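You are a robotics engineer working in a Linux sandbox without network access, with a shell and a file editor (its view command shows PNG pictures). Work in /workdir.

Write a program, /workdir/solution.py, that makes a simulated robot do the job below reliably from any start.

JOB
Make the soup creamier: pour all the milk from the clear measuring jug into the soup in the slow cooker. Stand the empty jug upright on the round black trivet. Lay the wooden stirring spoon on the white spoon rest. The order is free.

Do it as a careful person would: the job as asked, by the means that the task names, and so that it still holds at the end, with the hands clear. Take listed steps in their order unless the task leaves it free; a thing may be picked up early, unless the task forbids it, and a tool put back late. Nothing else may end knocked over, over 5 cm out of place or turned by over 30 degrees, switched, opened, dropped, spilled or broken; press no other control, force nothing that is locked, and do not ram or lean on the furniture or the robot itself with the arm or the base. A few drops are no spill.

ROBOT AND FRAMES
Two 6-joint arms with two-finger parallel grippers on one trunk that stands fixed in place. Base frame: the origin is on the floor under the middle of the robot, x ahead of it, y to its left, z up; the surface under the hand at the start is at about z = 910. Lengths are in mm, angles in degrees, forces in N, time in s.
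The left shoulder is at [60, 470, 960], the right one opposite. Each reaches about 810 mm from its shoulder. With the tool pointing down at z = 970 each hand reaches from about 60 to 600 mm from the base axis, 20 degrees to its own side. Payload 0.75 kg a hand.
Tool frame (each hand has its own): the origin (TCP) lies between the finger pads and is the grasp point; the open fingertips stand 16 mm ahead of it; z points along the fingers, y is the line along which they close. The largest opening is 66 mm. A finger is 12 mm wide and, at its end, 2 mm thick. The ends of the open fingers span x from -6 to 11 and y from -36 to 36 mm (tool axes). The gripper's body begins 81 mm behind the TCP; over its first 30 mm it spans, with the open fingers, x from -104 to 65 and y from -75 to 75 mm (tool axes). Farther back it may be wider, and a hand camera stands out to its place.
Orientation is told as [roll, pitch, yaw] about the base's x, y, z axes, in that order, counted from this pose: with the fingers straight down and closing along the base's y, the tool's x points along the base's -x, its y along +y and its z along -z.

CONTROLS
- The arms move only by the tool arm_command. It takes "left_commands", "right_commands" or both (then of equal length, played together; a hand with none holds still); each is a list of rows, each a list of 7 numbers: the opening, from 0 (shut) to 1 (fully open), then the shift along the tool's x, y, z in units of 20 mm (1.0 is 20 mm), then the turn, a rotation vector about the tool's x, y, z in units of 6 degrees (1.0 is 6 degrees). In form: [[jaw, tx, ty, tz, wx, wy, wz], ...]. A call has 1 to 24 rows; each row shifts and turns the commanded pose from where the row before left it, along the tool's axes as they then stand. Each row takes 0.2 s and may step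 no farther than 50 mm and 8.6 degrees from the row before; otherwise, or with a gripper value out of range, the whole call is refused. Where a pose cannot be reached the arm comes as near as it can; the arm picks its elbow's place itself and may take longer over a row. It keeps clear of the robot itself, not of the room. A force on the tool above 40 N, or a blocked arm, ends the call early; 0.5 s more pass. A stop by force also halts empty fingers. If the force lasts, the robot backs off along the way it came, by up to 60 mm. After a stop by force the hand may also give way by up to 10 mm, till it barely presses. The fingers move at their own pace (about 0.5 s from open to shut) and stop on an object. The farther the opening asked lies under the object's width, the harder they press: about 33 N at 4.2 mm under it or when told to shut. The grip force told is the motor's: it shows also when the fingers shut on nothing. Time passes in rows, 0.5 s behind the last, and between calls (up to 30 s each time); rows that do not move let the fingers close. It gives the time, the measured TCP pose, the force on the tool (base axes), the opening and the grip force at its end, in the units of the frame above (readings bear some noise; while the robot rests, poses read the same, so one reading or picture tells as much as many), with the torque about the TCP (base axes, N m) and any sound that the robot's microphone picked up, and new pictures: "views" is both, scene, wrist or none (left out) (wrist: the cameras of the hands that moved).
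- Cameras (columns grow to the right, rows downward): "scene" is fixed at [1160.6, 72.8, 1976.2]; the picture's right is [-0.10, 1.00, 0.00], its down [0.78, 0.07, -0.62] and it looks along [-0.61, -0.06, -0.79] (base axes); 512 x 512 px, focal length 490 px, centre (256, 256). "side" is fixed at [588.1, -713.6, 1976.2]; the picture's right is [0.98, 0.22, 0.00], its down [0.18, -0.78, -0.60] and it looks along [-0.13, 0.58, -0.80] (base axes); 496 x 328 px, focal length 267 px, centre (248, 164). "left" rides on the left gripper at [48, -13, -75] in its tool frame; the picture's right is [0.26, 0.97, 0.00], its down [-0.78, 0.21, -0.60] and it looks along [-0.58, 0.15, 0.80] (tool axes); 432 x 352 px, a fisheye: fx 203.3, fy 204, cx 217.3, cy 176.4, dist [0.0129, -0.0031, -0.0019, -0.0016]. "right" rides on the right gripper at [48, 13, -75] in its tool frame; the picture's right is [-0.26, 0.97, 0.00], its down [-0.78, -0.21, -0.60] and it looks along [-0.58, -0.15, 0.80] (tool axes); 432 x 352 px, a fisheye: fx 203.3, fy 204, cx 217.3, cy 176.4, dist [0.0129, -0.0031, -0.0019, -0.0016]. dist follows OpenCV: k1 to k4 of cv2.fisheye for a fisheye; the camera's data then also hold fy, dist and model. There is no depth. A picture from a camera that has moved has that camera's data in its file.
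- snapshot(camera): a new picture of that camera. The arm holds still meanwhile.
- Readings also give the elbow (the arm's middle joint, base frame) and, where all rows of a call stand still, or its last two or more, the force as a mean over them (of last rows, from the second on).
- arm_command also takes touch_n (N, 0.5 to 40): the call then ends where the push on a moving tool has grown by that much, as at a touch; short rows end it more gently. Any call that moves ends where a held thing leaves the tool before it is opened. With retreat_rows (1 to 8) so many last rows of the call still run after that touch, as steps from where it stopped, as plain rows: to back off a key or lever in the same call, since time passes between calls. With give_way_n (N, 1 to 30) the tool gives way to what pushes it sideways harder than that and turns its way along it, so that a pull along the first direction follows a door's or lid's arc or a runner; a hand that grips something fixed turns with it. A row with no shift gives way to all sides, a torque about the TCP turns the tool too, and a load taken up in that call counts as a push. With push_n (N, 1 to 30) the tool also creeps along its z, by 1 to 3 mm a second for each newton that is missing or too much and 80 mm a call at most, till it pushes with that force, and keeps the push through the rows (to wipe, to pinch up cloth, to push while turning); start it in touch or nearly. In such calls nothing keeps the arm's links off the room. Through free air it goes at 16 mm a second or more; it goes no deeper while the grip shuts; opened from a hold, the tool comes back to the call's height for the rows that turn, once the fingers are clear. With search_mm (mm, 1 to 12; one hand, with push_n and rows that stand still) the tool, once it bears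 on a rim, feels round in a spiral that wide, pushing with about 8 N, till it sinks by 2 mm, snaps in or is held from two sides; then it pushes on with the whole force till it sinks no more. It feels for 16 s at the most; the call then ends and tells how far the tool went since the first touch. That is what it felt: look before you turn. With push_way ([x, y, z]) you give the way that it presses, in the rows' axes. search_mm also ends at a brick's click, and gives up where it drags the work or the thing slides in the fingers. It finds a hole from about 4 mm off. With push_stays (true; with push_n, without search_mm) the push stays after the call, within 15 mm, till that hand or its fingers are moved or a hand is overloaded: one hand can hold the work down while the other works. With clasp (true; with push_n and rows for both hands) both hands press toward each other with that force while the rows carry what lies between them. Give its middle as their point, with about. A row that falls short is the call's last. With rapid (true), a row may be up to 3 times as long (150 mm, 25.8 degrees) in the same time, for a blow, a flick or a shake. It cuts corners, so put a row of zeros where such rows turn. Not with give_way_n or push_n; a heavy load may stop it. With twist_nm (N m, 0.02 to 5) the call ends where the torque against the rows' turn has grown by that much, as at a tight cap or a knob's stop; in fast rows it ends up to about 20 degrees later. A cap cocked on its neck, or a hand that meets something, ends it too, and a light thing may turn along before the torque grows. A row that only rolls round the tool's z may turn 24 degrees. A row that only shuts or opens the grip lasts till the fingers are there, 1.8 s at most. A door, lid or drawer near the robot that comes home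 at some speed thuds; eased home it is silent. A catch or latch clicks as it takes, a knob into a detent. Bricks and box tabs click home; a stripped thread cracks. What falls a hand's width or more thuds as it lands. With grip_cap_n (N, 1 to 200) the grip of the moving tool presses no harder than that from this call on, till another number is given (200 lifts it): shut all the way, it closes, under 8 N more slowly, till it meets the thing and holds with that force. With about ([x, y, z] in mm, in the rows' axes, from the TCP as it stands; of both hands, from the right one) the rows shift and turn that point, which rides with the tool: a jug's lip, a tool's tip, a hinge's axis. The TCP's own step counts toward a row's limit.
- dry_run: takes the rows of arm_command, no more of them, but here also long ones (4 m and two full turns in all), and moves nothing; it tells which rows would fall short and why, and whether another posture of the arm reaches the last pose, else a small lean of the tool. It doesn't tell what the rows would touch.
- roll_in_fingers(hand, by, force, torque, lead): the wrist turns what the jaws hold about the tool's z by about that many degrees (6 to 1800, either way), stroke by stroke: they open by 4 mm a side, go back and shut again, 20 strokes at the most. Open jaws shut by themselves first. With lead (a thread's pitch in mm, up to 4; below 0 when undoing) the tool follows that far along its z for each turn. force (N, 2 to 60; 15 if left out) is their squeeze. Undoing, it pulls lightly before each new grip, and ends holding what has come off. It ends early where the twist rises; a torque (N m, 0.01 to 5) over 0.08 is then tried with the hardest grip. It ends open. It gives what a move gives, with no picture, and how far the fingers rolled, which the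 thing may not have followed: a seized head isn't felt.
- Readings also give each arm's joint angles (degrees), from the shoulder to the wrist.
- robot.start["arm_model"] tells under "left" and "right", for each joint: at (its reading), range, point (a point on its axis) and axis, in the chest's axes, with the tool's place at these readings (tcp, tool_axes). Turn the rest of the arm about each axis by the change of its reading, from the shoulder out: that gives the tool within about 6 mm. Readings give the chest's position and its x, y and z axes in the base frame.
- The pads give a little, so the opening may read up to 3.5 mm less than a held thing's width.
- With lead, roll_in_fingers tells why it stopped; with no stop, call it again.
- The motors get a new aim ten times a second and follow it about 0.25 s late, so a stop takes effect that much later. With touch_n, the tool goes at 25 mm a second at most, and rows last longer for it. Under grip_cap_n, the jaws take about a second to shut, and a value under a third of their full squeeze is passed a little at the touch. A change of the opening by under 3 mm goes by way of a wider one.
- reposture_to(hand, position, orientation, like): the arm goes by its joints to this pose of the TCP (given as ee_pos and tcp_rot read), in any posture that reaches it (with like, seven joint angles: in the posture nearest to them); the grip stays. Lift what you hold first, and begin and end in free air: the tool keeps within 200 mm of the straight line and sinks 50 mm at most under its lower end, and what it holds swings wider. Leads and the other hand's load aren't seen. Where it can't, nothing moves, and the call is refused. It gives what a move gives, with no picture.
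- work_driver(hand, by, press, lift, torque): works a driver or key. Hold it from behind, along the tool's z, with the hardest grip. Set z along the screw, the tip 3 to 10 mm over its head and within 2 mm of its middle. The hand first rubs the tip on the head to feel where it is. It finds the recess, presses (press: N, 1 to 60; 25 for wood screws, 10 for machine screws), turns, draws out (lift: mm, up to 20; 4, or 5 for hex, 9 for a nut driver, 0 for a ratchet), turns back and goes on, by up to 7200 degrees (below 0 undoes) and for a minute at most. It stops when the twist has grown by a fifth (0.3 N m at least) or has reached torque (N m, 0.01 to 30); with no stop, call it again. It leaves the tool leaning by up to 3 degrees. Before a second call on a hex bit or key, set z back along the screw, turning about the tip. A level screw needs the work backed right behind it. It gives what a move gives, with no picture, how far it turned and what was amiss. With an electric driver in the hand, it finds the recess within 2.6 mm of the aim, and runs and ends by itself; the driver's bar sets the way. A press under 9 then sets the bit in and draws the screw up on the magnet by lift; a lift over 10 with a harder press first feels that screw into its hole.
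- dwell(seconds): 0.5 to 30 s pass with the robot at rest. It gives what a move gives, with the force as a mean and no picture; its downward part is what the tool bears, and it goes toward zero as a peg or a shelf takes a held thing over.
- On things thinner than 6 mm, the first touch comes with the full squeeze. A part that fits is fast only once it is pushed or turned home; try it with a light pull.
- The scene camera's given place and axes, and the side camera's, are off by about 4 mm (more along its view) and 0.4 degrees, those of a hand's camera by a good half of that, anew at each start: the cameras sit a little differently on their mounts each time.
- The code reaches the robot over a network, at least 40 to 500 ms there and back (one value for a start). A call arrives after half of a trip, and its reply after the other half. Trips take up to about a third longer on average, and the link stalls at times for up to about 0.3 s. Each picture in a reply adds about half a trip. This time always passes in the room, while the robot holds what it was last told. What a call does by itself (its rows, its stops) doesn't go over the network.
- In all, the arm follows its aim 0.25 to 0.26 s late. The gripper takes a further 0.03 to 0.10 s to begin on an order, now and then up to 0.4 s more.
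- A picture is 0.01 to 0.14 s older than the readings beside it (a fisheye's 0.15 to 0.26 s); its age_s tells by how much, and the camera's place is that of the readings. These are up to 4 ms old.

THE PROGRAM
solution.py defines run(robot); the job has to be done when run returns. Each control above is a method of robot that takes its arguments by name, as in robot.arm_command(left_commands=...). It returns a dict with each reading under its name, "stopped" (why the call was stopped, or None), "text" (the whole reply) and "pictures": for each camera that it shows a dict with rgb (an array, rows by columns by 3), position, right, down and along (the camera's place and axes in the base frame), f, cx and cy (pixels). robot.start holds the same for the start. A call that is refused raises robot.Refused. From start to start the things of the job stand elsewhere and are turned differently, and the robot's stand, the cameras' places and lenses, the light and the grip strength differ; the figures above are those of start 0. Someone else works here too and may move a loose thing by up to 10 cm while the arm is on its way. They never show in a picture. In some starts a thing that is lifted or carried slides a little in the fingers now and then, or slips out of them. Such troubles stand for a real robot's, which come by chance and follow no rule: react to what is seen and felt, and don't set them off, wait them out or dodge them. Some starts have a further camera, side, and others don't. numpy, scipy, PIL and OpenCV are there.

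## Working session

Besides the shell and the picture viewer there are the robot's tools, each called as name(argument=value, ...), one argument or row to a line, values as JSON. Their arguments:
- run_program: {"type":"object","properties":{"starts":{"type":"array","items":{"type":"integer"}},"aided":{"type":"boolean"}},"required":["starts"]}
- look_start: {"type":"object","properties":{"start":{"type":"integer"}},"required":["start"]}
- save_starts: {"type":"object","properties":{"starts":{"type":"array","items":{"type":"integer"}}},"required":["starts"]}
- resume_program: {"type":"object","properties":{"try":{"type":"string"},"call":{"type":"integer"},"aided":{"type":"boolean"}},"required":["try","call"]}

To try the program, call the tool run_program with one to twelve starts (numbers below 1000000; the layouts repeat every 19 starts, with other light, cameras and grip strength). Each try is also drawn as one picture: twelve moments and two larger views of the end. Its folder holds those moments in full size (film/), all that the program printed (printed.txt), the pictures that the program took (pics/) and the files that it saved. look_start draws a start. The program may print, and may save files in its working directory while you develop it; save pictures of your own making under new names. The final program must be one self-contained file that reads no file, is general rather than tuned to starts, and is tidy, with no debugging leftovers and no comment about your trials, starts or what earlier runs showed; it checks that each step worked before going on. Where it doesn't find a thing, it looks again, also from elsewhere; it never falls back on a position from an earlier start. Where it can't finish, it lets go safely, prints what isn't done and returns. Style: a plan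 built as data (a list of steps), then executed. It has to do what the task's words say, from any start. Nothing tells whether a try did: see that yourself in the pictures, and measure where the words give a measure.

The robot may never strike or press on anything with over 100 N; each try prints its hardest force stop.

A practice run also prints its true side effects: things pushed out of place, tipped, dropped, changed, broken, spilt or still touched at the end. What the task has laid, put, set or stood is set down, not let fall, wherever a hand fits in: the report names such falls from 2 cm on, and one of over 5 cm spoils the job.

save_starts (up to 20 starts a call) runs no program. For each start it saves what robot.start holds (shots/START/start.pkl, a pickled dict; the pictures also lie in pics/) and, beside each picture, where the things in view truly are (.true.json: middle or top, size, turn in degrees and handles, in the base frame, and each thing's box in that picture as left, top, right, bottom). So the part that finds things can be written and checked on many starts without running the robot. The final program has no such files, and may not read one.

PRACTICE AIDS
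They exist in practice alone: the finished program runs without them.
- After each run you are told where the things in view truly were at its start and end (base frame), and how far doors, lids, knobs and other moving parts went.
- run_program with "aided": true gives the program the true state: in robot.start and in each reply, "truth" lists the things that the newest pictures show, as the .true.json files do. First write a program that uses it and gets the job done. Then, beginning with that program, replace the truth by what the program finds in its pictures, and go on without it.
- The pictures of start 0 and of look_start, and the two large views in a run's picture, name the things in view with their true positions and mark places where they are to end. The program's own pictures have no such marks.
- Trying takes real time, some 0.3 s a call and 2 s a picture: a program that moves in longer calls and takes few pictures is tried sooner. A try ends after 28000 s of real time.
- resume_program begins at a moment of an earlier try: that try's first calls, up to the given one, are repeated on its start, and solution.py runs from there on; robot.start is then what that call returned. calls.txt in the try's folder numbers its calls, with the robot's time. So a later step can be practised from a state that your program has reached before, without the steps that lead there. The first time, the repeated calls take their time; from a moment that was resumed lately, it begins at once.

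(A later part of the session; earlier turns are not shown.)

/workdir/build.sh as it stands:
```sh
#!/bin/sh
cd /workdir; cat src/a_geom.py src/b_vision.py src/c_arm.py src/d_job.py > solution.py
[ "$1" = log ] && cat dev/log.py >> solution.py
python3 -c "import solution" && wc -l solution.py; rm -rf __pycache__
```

```bash
cd /workdir && for s in 40 45; do echo "#### $s"; awk '/forced redo/{f=1} f' runs/020_start$s/log.txt | grep -vE " lower t| move t" | cut -c1-200 | head -40; done; echo; echo "#### 46";  awk '/forced redo/{f=1} f' runs/020_start46/log.txt | grep -vE " lower t" | cut -c1-260 | grep -B6 -A3 "slipped"
```

```text
#### 40
check spoon: forced redo
== draw_back
== uncover_rest
   #20 scene search wooden spoon [ 514.5 -410.4  911.   -98.3    0.     0. ] merit 0.87 fit 0.87 shown 1.00 col 0.97 true [ 515. -408.  931.] yaw -98.0 tilt 5 z [919.0, 944.0]
   #21 side search wooden spoon [ 535.4 -435.4  911.5  -96.9   -0.2   -0.1] merit 0.84 fit 0.84 shown 1.00 col 0.99 true [ 515. -408.  931.] yaw -98.0 tilt 5 z [919.0, 944.0]
   #22 right track wooden spoon [ 533.8 -415.4  929.5  -98.6   -3.6   -0.4] merit 0.81 fit 0.81 shown 1.00 col 0.95 true [ 515. -408.  931.] yaw -98.0 tilt 5 z [919.0, 944.0]
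   #23 scene search wooden spoon [ 514.5 -410.2  911.1  -98.3   -0.     0. ] merit 0.87 fit 0.87 shown 1.00 col 0.98 true [ 515. -408.  931.] yaw -98.0 tilt 5 z [919.0, 944.0]
   #24 side search wooden spoon [ 535.4 -435.5  911.5  -96.9   -0.2   -0.1] merit 0.85 fit 0.85 shown 1.00 col 0.99 true [ 515. -408.  931.] yaw -98.0 tilt 5 z [919.0, 944.0]
   #25 right track wooden spoon [ 534.1 -415.7  929.4  -98.5   -3.9   -2.4] merit 0.84 fit 0.84 shown 1.00 col 0.94 true [ 515. -408.  931.] yaw -98.0 tilt 5 z [919.0, 944.0]
   #26 right track wooden spoon [ 525.6 -413.1  919.1  -97.9   -5.    -1.3] merit 0.79 fit 0.79 shown 0.98 col 0.94 true [ 515. -408.  931.] yaw -98.0 tilt 5 z [919.0, 944.0]
   #27 right track wooden spoon [ 518.4 -407.   930.9  -97.1   -6.8   -3.9] merit 0.95 fit 0.95 shown 0.66 col 0.90 true [ 515. -408.  931.] yaw -98.0 tilt 5 z [919.0, 944.0]
   #28 right track wooden spoon [ 514.7 -419.9  924.8  -96.2   -0.1    3.7] merit 0.56 fit 0.56 shown 0.71 col 0.70 true [ 516. -409.  931.] yaw -98.0 tilt 5 z [918.0, 945.0]
uncover rest: the wooden spoon is no longer where it was
== draw_back
== uncover_rest
   #29 scene search wooden spoon [ 515.2 -409.8  911.4  -98.4   -0.1    0. ] merit 0.90 fit 0.90 shown 1.00 col 0.97 true [ 515. -408.  931.] yaw -98.0 tilt 4 z [919.0, 944.0]
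   #30 side search wooden spoon [ 537.4 -426.8  911.5  -97.1   -0.2    0. ] merit 0.87 fit 0.87 shown 1.00 col 0.98 true [ 515. -408.  931.] yaw -98.0 tilt 4 z [919.0, 944.0]
   #31 right track wooden spoon [ 535.2 -416.3  928.4  -98.4   -3.4   -1.1] merit 0.83 fit 0.83 shown 1.00 col 0.94 true [ 515. -408.  931.] yaw -98.0 tilt 4 z [919.0, 944.0]
   #32 scene search wooden spoon [ 515.3 -409.3  911.9  -98.3   -0.     0. ] merit 0.90 fit 0.90 shown 1.00 col 0.98 true [ 515. -408.  931.] yaw -98.0 tilt 4 z [919.0, 944.0]
   #33 side search wooden spoon [ 537.4 -427.5  911.   -97.    -0.1   -0. ] merit 0.86 fit 0.86 shown 1.00 col 0.98 true [ 515. -408.  931.] yaw -98.0 tilt 4 z [919.0, 944.0]
   #34 right track wooden spoon [ 535.1 -415.6  929.2  -98.5   -3.9   -1.4] merit 0.82 fit 0.82 shown 1.00 col 0.95 true [ 515. -408.  931.] yaw -98.0 tilt 4 z [919.0, 944.0]
   #35 right track wooden spoon [ 523.6 -417.4  937.9  -98.2   -3.     0.8] merit 0.87 fit 0.87 shown 0.93 col 0.82 true [ 515. -408.  931.] yaw -98.0 tilt 4 z [919.0, 944.0]
   #36 right track wooden spoon [ 520.  -409.1  929.6  -97.4   -6.7   -1.3] merit 0.96 fit 0.96 shown 0.70 col 0.90 true [ 515. -408.  931.] yaw -98.0 tilt 4 z [919.0, 944.0]
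   #37 right track wooden spoon [ 515.9 -408.1  927.3  -96.5   -2.4    3.2] merit 0.66 fit 0.66 shown 0.75 col 0.71 true [ 516. -409.  932.] yaw -98.0 tilt 7 z [917.0, 946.0]
   right grasped t 192 [ 514.3 -445.5  936.8] err [1.6 1.8 4.7] F [-10.1, -1.4, 0.6] tw -0.01 gf 31.7 w 25.6 q [  3.  20.  86.   0.  71. -80.]  true [ 518. -409.  932.] yaw -97.0 tilt 9 z [916.0, 948.
   right released t 217 [ 412.3 -322.8  927. ] err [1.7 1.8 2.7] F [-5.7, -2.0, 0.7] tw 0.02 gf 0.2 w 29.1 q [ 23.   9. 104.   0.  67. 110.]   
      true [ 413. -355.  925.] yaw 90.0 tilt 31 z [899.0, 952.0]
      true [ 408. -355.  917.] yaw 90.0 tilt 1 z [910.0, 923.0]
== measure_rest
   #39 scene search spoon rest [ 511.5 -407.2  912.1  -97.1   -0.2    0. ] merit 0.90 fit 0.90 shown 1.00 col 0.95 true [ 508. -421.  925.] yaw -97.0 tilt 8 z [903.0, 946.0]
   #40 side search spoon rest [ 521.5 -420.4  910.6  -95.5   -0.    -0. ] merit 0.78 fit 0.78 shown 1.00 col 0.70 true [ 508. -421.  925.] yaw -97.0 tilt 8 z [903.0, 946.0]
   #41 right track spoon rest [ 522.9 -436.8  919.6  -94.4   -1.5   -5.5] merit 0.88 fit 0.88 shown 0.99 col 0.96 true [ 508. -421.  925.] yaw -97.0 tilt 8 z [903.0, 946.0]
   #42 right track spoon rest [ 518.1 -437.8  905.4  -97.4   -5.4   -0.1] merit 0.83 fit 0.83 shown 1.00 col 0.97 true [ 508. -421.  925.] yaw -97.0 tilt 8 z [903.0, 946.0]
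   #43 right track spoon rest [ 512.8 -432.1  908.5  -96.    -4.4   -2.6] merit 0.83 fit 0.83 shown 0.79 col 0.95 true [ 508. -421.  925.] yaw -97.0 tilt 8 z [903.0, 946.0]
   #44 scene search spoon rest [ 511.5 -407.3  912.1  -97.    -0.2    0. ] merit 0.91 fit 0.91 shown 1.00 col 0.96 true [ 508. -421.  925.] yaw -97.0 tilt 8 z [903.0, 946.0]
   #45 side search spoon rest [ 520.7 -425.3  911.9  -95.4   -0.2   -0.1] merit 0.95 fit 0.95 shown 1.00 col 0.98 true [ 508. -421.  925.] yaw -97.0 tilt 8 z [903.0, 946.0]
== pick_up_spoon
   #46 scene search wooden spoon [ 410.6 -349.1  910.6   90.     0.3    0.1] merit 0.92 fit 0.92 shown 1.00 col 0.97 true [ 408. -355.  917.] yaw 90.0 tilt 1 z [910.0, 923.0]
   #47 side search wooden spoon [ 422.5 -365.1  911.5   90.6    0.    -0.1] merit 0.87 fit 0.87 shown 1.00 col 0.97 true [ 408. -355.  917.] yaw 90.0 tilt 1 z [910.0, 923.0]
   #48 right track wooden spoon [ 425.1 -365.8  929.5   92.3    2.2   -1.2] merit 0.93 fit 0.93 shown 1.00 col 0.91 true [ 408. -355.  917.] yaw 90.0 tilt 1 z [910.0, 923.0]
#### 45
check spoon: forced redo
== draw_back
== uncover_rest
   #20 scene search wooden spoon [ 525.6 -287.2  913.4  -76.7   -0.3   -0.1] merit 0.90 fit 0.90 shown 1.00 col 0.97 true [ 518. -283.  935.] yaw -77.0 tilt 3 z [927.0, 943.0]
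   #21 side search wooden spoon [ 514.8 -292.8  910.6  -77.6    0.    -0. ] merit 0.76 fit 0.76 shown 1.00 col 0.62 true [ 518. -283.  935.] yaw -77.0 tilt 3 z [927.0, 943.0]
   #22 right track wooden spoon [ 517.1 -278.2  924.7  -78.9   -5.9    2.9] merit 0.89 fit 0.89 shown 1.00 col 0.92 true [ 518. -283.  935.] yaw -77.0 tilt 3 z [927.0, 943.0]
   #23 scene search wooden spoon [ 525.6 -287.1  913.4  -76.7   -0.3   -0.1] merit 0.90 fit 0.90 shown 1.00 col 0.97 true [ 518. -283.  935.] yaw -77.0 tilt 3 z [927.0, 943.0]
   #24 side search wooden spoon [ 514.7 -292.4  910.4  -77.6    0.    -0. ] merit 0.75 fit 0.75 shown 1.00 col 0.62 true [ 518. -283.  935.] yaw -77.0 tilt 3 z [927.0, 943.0]
   #25 right track wooden spoon [ 517.  -278.1  924.9  -78.9   -5.8    3. ] merit 0.90 fit 0.90 shown 1.00 col 0.92 true [ 518. -283.  935.] yaw -77.0 tilt 3 z [927.0, 943.0]
   #26 right track wooden spoon [ 510.7 -258.1  907.1  -78.5   -0.9    1.2] merit 0.60 fit 0.60 shown 1.00 col 0.84 true [ 518. -283.  935.] yaw -77.0 tilt 3 z [927.0, 943.0]
   #27 right track wooden spoon [ 507.9 -253.   910.2  -78.1   -0.3    2.7] merit 0.60 fit 0.60 shown 0.77 col 0.84 true [ 518. -283.  935.] yaw -77.0 tilt 3 z [927.0, 943.0]
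uncover rest: the wooden spoon is no longer where it was
== draw_back
== uncover_rest
   #28 scene search wooden spoon [ 525.5 -287.   913.4  -76.7   -0.3   -0. ] merit 0.90 fit 0.90 shown 1.00 col 0.97 true [ 518. -283.  935.] yaw -77.0 tilt 3 z [927.0, 943.0]
   #29 side search wooden spoon [ 514.7 -292.9  910.5  -77.4    0.    -0. ] merit 0.75 fit 0.75 shown 1.00 col 0.62 true [ 518. -283.  935.] yaw -77.0 tilt 3 z [927.0, 943.0]
   #30 right track wooden spoon [ 516.9 -278.   925.   -78.9   -5.9    2.8] merit 0.87 fit 0.87 shown 1.00 col 0.92 true [ 518. -283.  935.] yaw -77.0 tilt 3 z [927.0, 943.0]
   #31 scene search wooden spoon [ 525.7 -286.5  913.5  -76.6   -0.3   -0. ] merit 0.89 fit 0.89 shown 1.00 col 0.97 true [ 518. -283.  935.] yaw -77.0 tilt 3 z [927.0, 943.0]
   #32 side search wooden spoon [ 514.7 -293.   910.5  -77.6    0.    -0. ] merit 0.76 fit 0.76 shown 1.00 col 0.62 true [ 518. -283.  935.] yaw -77.0 tilt 3 z [927.0, 943.0]
   #33 right track wooden spoon [ 520.  -280.6  920.5  -79.    -5.8    2. ] merit 0.88 fit 0.88 shown 1.00 col 0.93 true [ 518. -283.  935.] yaw -77.0 tilt 3 z [927.0, 943.0]
   #34 right track wooden spoon [ 513.4 -268.2  914.4  -77.7   -1.     1.5] merit 0.65 fit 0.65 shown 1.00 col 0.89 true [ 518. -283.  935.] yaw -77.0 tilt 3 z [927.0, 943.0]
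   #35 right track wooden spoon [ 514.  -268.8  921.7  -76.4   -1.6    1.8] merit 0.88 fit 0.88 shown 0.81 col 0.88 true [ 518. -283.  935.] yaw -77.0 tilt 3 z [927.0, 943.0]
   #36 right track wooden spoon [ 515.4 -271.5  920.5  -76.     0.2    0.6] merit 0.83 fit 0.83 shown 0.81 col 0.90 true [ 518. -282.  935.] yaw -77.0 tilt 3 z [927.0, 943.0]
   right grasped t 171 [ 522.5 -305.8  939.8] err [-0.5 -1.4 -4.9] F [1.6, 0.1, -0.6] tw 0.02 gf 32.9 w 21.0 q [ 20.  28.  74.   0.  78. -84.]  true [ 516. -282.  936.] yaw -77.0 tilt 7 z [926.0, 946.
   right released t 201 [ 397.1 -323.   927.3] err [ 0.2 -1.8  1.2] F [1.2, 0.7, 0.8] tw 0.00 gf 0.4 w 31.1 q [ 24.   7. 108.   0.  66. 111.]   
      true [ 398. -347.  924.] yaw 91.0 tilt 10 z [910.0, 937.0]
      true [ 399. -347.  917.] yaw 91.0 tilt 2 z [909.0, 924.0]
== measure_rest
   #38 scene search spoon rest [ 529.7 -286.5  909.9  -76.3   -0.1   -0.1] merit 0.90 fit 0.90 shown 1.00 col 0.99 true [ 522. -301.  925.] yaw -76.0 tilt 7 z [904.0, 945.0]
   #39 side search spoon rest [ 510.4 -313.1  909.   -79.4   -0.     0. ] merit 0.85 fit 0.85 shown 1.00 col 0.93 true [ 522. -301.  925.] yaw -76.0 tilt 7 z [904.0, 945.0]
   #40 right track spoon rest [ 520.9 -305.8  905.5  -74.     1.1   -0.3] merit 0.91 fit 0.91 shown 1.00 col 0.97 true [ 522. -301.  925.] yaw -76.0 tilt 7 z [904.0, 945.0]
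   #41 right track spoon rest [ 523.2 -306.2  901.1  -76.1   -1.8   -2.3] merit 0.87 fit 0.87 shown 1.00 col 0.97 true [ 522. -301.  925.] yaw -76.0 tilt 7 z [904.0, 945.0]
   #42 right track spoon rest [ 524.  -310.6  902.   -75.9   -0.6   -1.9] merit 0.87 fit 0.87 shown 0.80 col 0.96 true [ 522. -301.  925.] yaw -76.0 tilt 7 z [904.0, 945.0]
   #43 scene search spoon rest [ 529.7 -286.5  909.9  -76.3   -0.1   -0.1] merit 0.90 fit 0.90 shown 1.00 col 0.99 true [ 522. -301.  925.] yaw -76.0 tilt 7 z [904.0, 945.0]
   #44 side search spoon rest [ 514.4 -317.1  907.9  -78.9   -0.     0. ] merit 0.82 fit 0.82 shown 1.00 col 0.92 true [ 522. -301.  925.] yaw -76.0 tilt 7 z [904.0, 945.0]
== pick_up_spoon
   #45 scene search wooden spoon [ 406.9 -336.1  913.6   91.7   -0.1   -0. ] merit 0.90 fit 0.90 shown 1.00 col 0.92 true [ 399. -347.  917.] yaw 91.0 tilt 2 z [909.0, 924.0]
   #46 side search wooden spoon [ 392.  -345.9  910.2   92.5   -0.     0. ] merit 0.83 fit 0.83 shown 1.00 col 0.74 true [ 399. -347.  917.] yaw 91.0 tilt 2 z [909.0, 924.0]
   #47 right track wooden spoon [ 396.4 -355.   912.8   93.7    3.9    2.5] merit 0.95 fit 0.95 shown 1.00 col 0.91 true [ 399. -347.  917.] yaw 91.0 tilt 2 z [909.0, 924.0]
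   #48 right track wooden spoon [ 399.6 -351.7  911.8   91.6    2.3   -0.1] merit 0.93 fit 0.93 shown 0.95 col 0.93 true [ 399. -347.  917.] yaw 91.0 tilt 2 z [909.0, 924.0]

#### 46
   #30 right track wooden spoon [ 299.1 -390.6  912.    94.8    3.5    0.9] merit 0.96 fit 0.96 shown 0.95 col 0.91 true [ 304. -389.  916.] yaw 96.0 tilt 3 z [908.0, 924.0]
   right move t 207 [ 298.3 -357.1  970.3] err [1.4 0.8 4.2] F [0.4, 1.1, 6.6] tw -0.01 gf 0.1 w 42.2 q [ 23. -16. 125.   3.  70. 107.]   
   #31 right track wooden spoon [ 304.1 -392.4  910.6   94.3    3.1    1.2] merit 0.96 fit 0.96 shown 0.82 col 0.88 true [ 304. -389.  916.] yaw 96.0 tilt 3 z [908.0, 924.0]
   #32 right track wooden spoon [ 305.3 -392.8  910.1   93.9    2.4    1.3] merit 0.93 fit 0.93 shown 0.81 col 0.88 true [ 304. -389.  916.] yaw 96.0 tilt 3 z [908.0, 924.0]
   right grasped t 225 [ 305.1 -356.2  927.7] err [ 2.2 -0.8  0.5] F [-0.1, -1.5, 3.5] tw -0.01 gf 33.1 w 22.2 q [ 25. -11. 128.  -0.  62. 111.]  true [ 310. -386.  916.] yaw 97.0 tilt 5 z [907.0, 926.0] 
   right move t 228 [ 303.5 -357.   980.7] err [0. 0. 0.] F [1.4, -0.5, 5.5] tw 0.02 gf 24.4 w 0.0 q [ 25. -14. 121.  -0.  74. 111.] stopped in row 9 (right hand): the held thing left the tool; the commanded pose is now the measured one  
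pick up spoon: the wooden spoon slipped out of the right hand
== draw_back
   right move t 233 [ 304.8 -355.6 1059.7] err [  0.5   0.1 -11. ] F [0.5, 0.1, -8.6] tw 0.01 gf 0.1 w 35.9 q [ 25. -15. 106.  -0.  91. 111.]   
   right move t 236 [ 300.6 -468.7 1151.1] err [-0.3  1.1 -7.1] F [-3.4, 0.9, -9.4] tw 0.01 gf 0.2 w 66.1 q [ -0. -19.  92.   0. 108.   0.]   
--
   #42 right track wooden spoon [ 303.9 -388.6  912.3   95.1    3.5    0.4] merit 0.95 fit 0.95 shown 0.95 col 0.91 true [ 309. -387.  916.] yaw 96.0 tilt 4 z [908.0, 925.0]
   right move t 278 [ 301.  -355.3  967.5] err [-0.1  0.7  1.1] F [0.2, 1.6, 5.6] tw -0.04 gf 0.0 w 42.0 q [ 23. -15. 124.   4.  70. 106.]   
   #43 right track wooden spoon [ 308.6 -391.   910.1   94.6    2.9    0.1] merit 0.94 fit 0.94 shown 0.83 col 0.88 true [ 309. -387.  916.] yaw 96.0 tilt 4 z [908.0, 925.0]
   #44 right track wooden spoon [ 309.9 -392.3  909.6   94.2    2.2    0.9] merit 0.91 fit 0.91 shown 0.81 col 0.87 true [ 309. -387.  916.] yaw 96.0 tilt 4 z [908.0, 925.0]
   right grasped t 296 [ 308.9 -353.9  927.8] err [ 0.1 -0.  -1.9] F [-5.3, -1.7, 0.7] tw -0.05 gf 32.8 w 22.1 q [ 25. -10. 128.  -0.  62. 111.]  true [ 314. -385.  917.] yaw 96.0 tilt 1 z [909.0, 924.0] 
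   right move t 299 [ 308.2 -354.  1027.2] err [0. 0. 0.] F [3.2, 0.6, 5.8] tw -0.03 gf 26.0 w 0.0 q [ 25. -15. 112.  -0.  83. 111.] stopped in row 12 (right hand): the held thing left the tool; the commanded pose is now the measured one  
pick up spoon: the wooden spoon slipped out of the right hand
== draw_back
   right move t 304 [ 307.4 -355.6 1114.5] err [-1.5 -2.6 -2.7] F [-8.2, -4.0, -8.6] tw 0.04 gf 0.1 w 36.1 q [ 25. -15.  96.  -0. 100. 110.]   
   right move t 307 [ 302.8 -469.6 1149.8] err [ 1.9  0.2 -8.4] F [0.5, 0.3, -7.3] tw 0.07 gf 0.1 w 66.0 q [ -0. -19.  92.   0. 108.   0.]   
```

```bash
cd /workdir && ./build.sh log
```

```text
1192 solution.py
```

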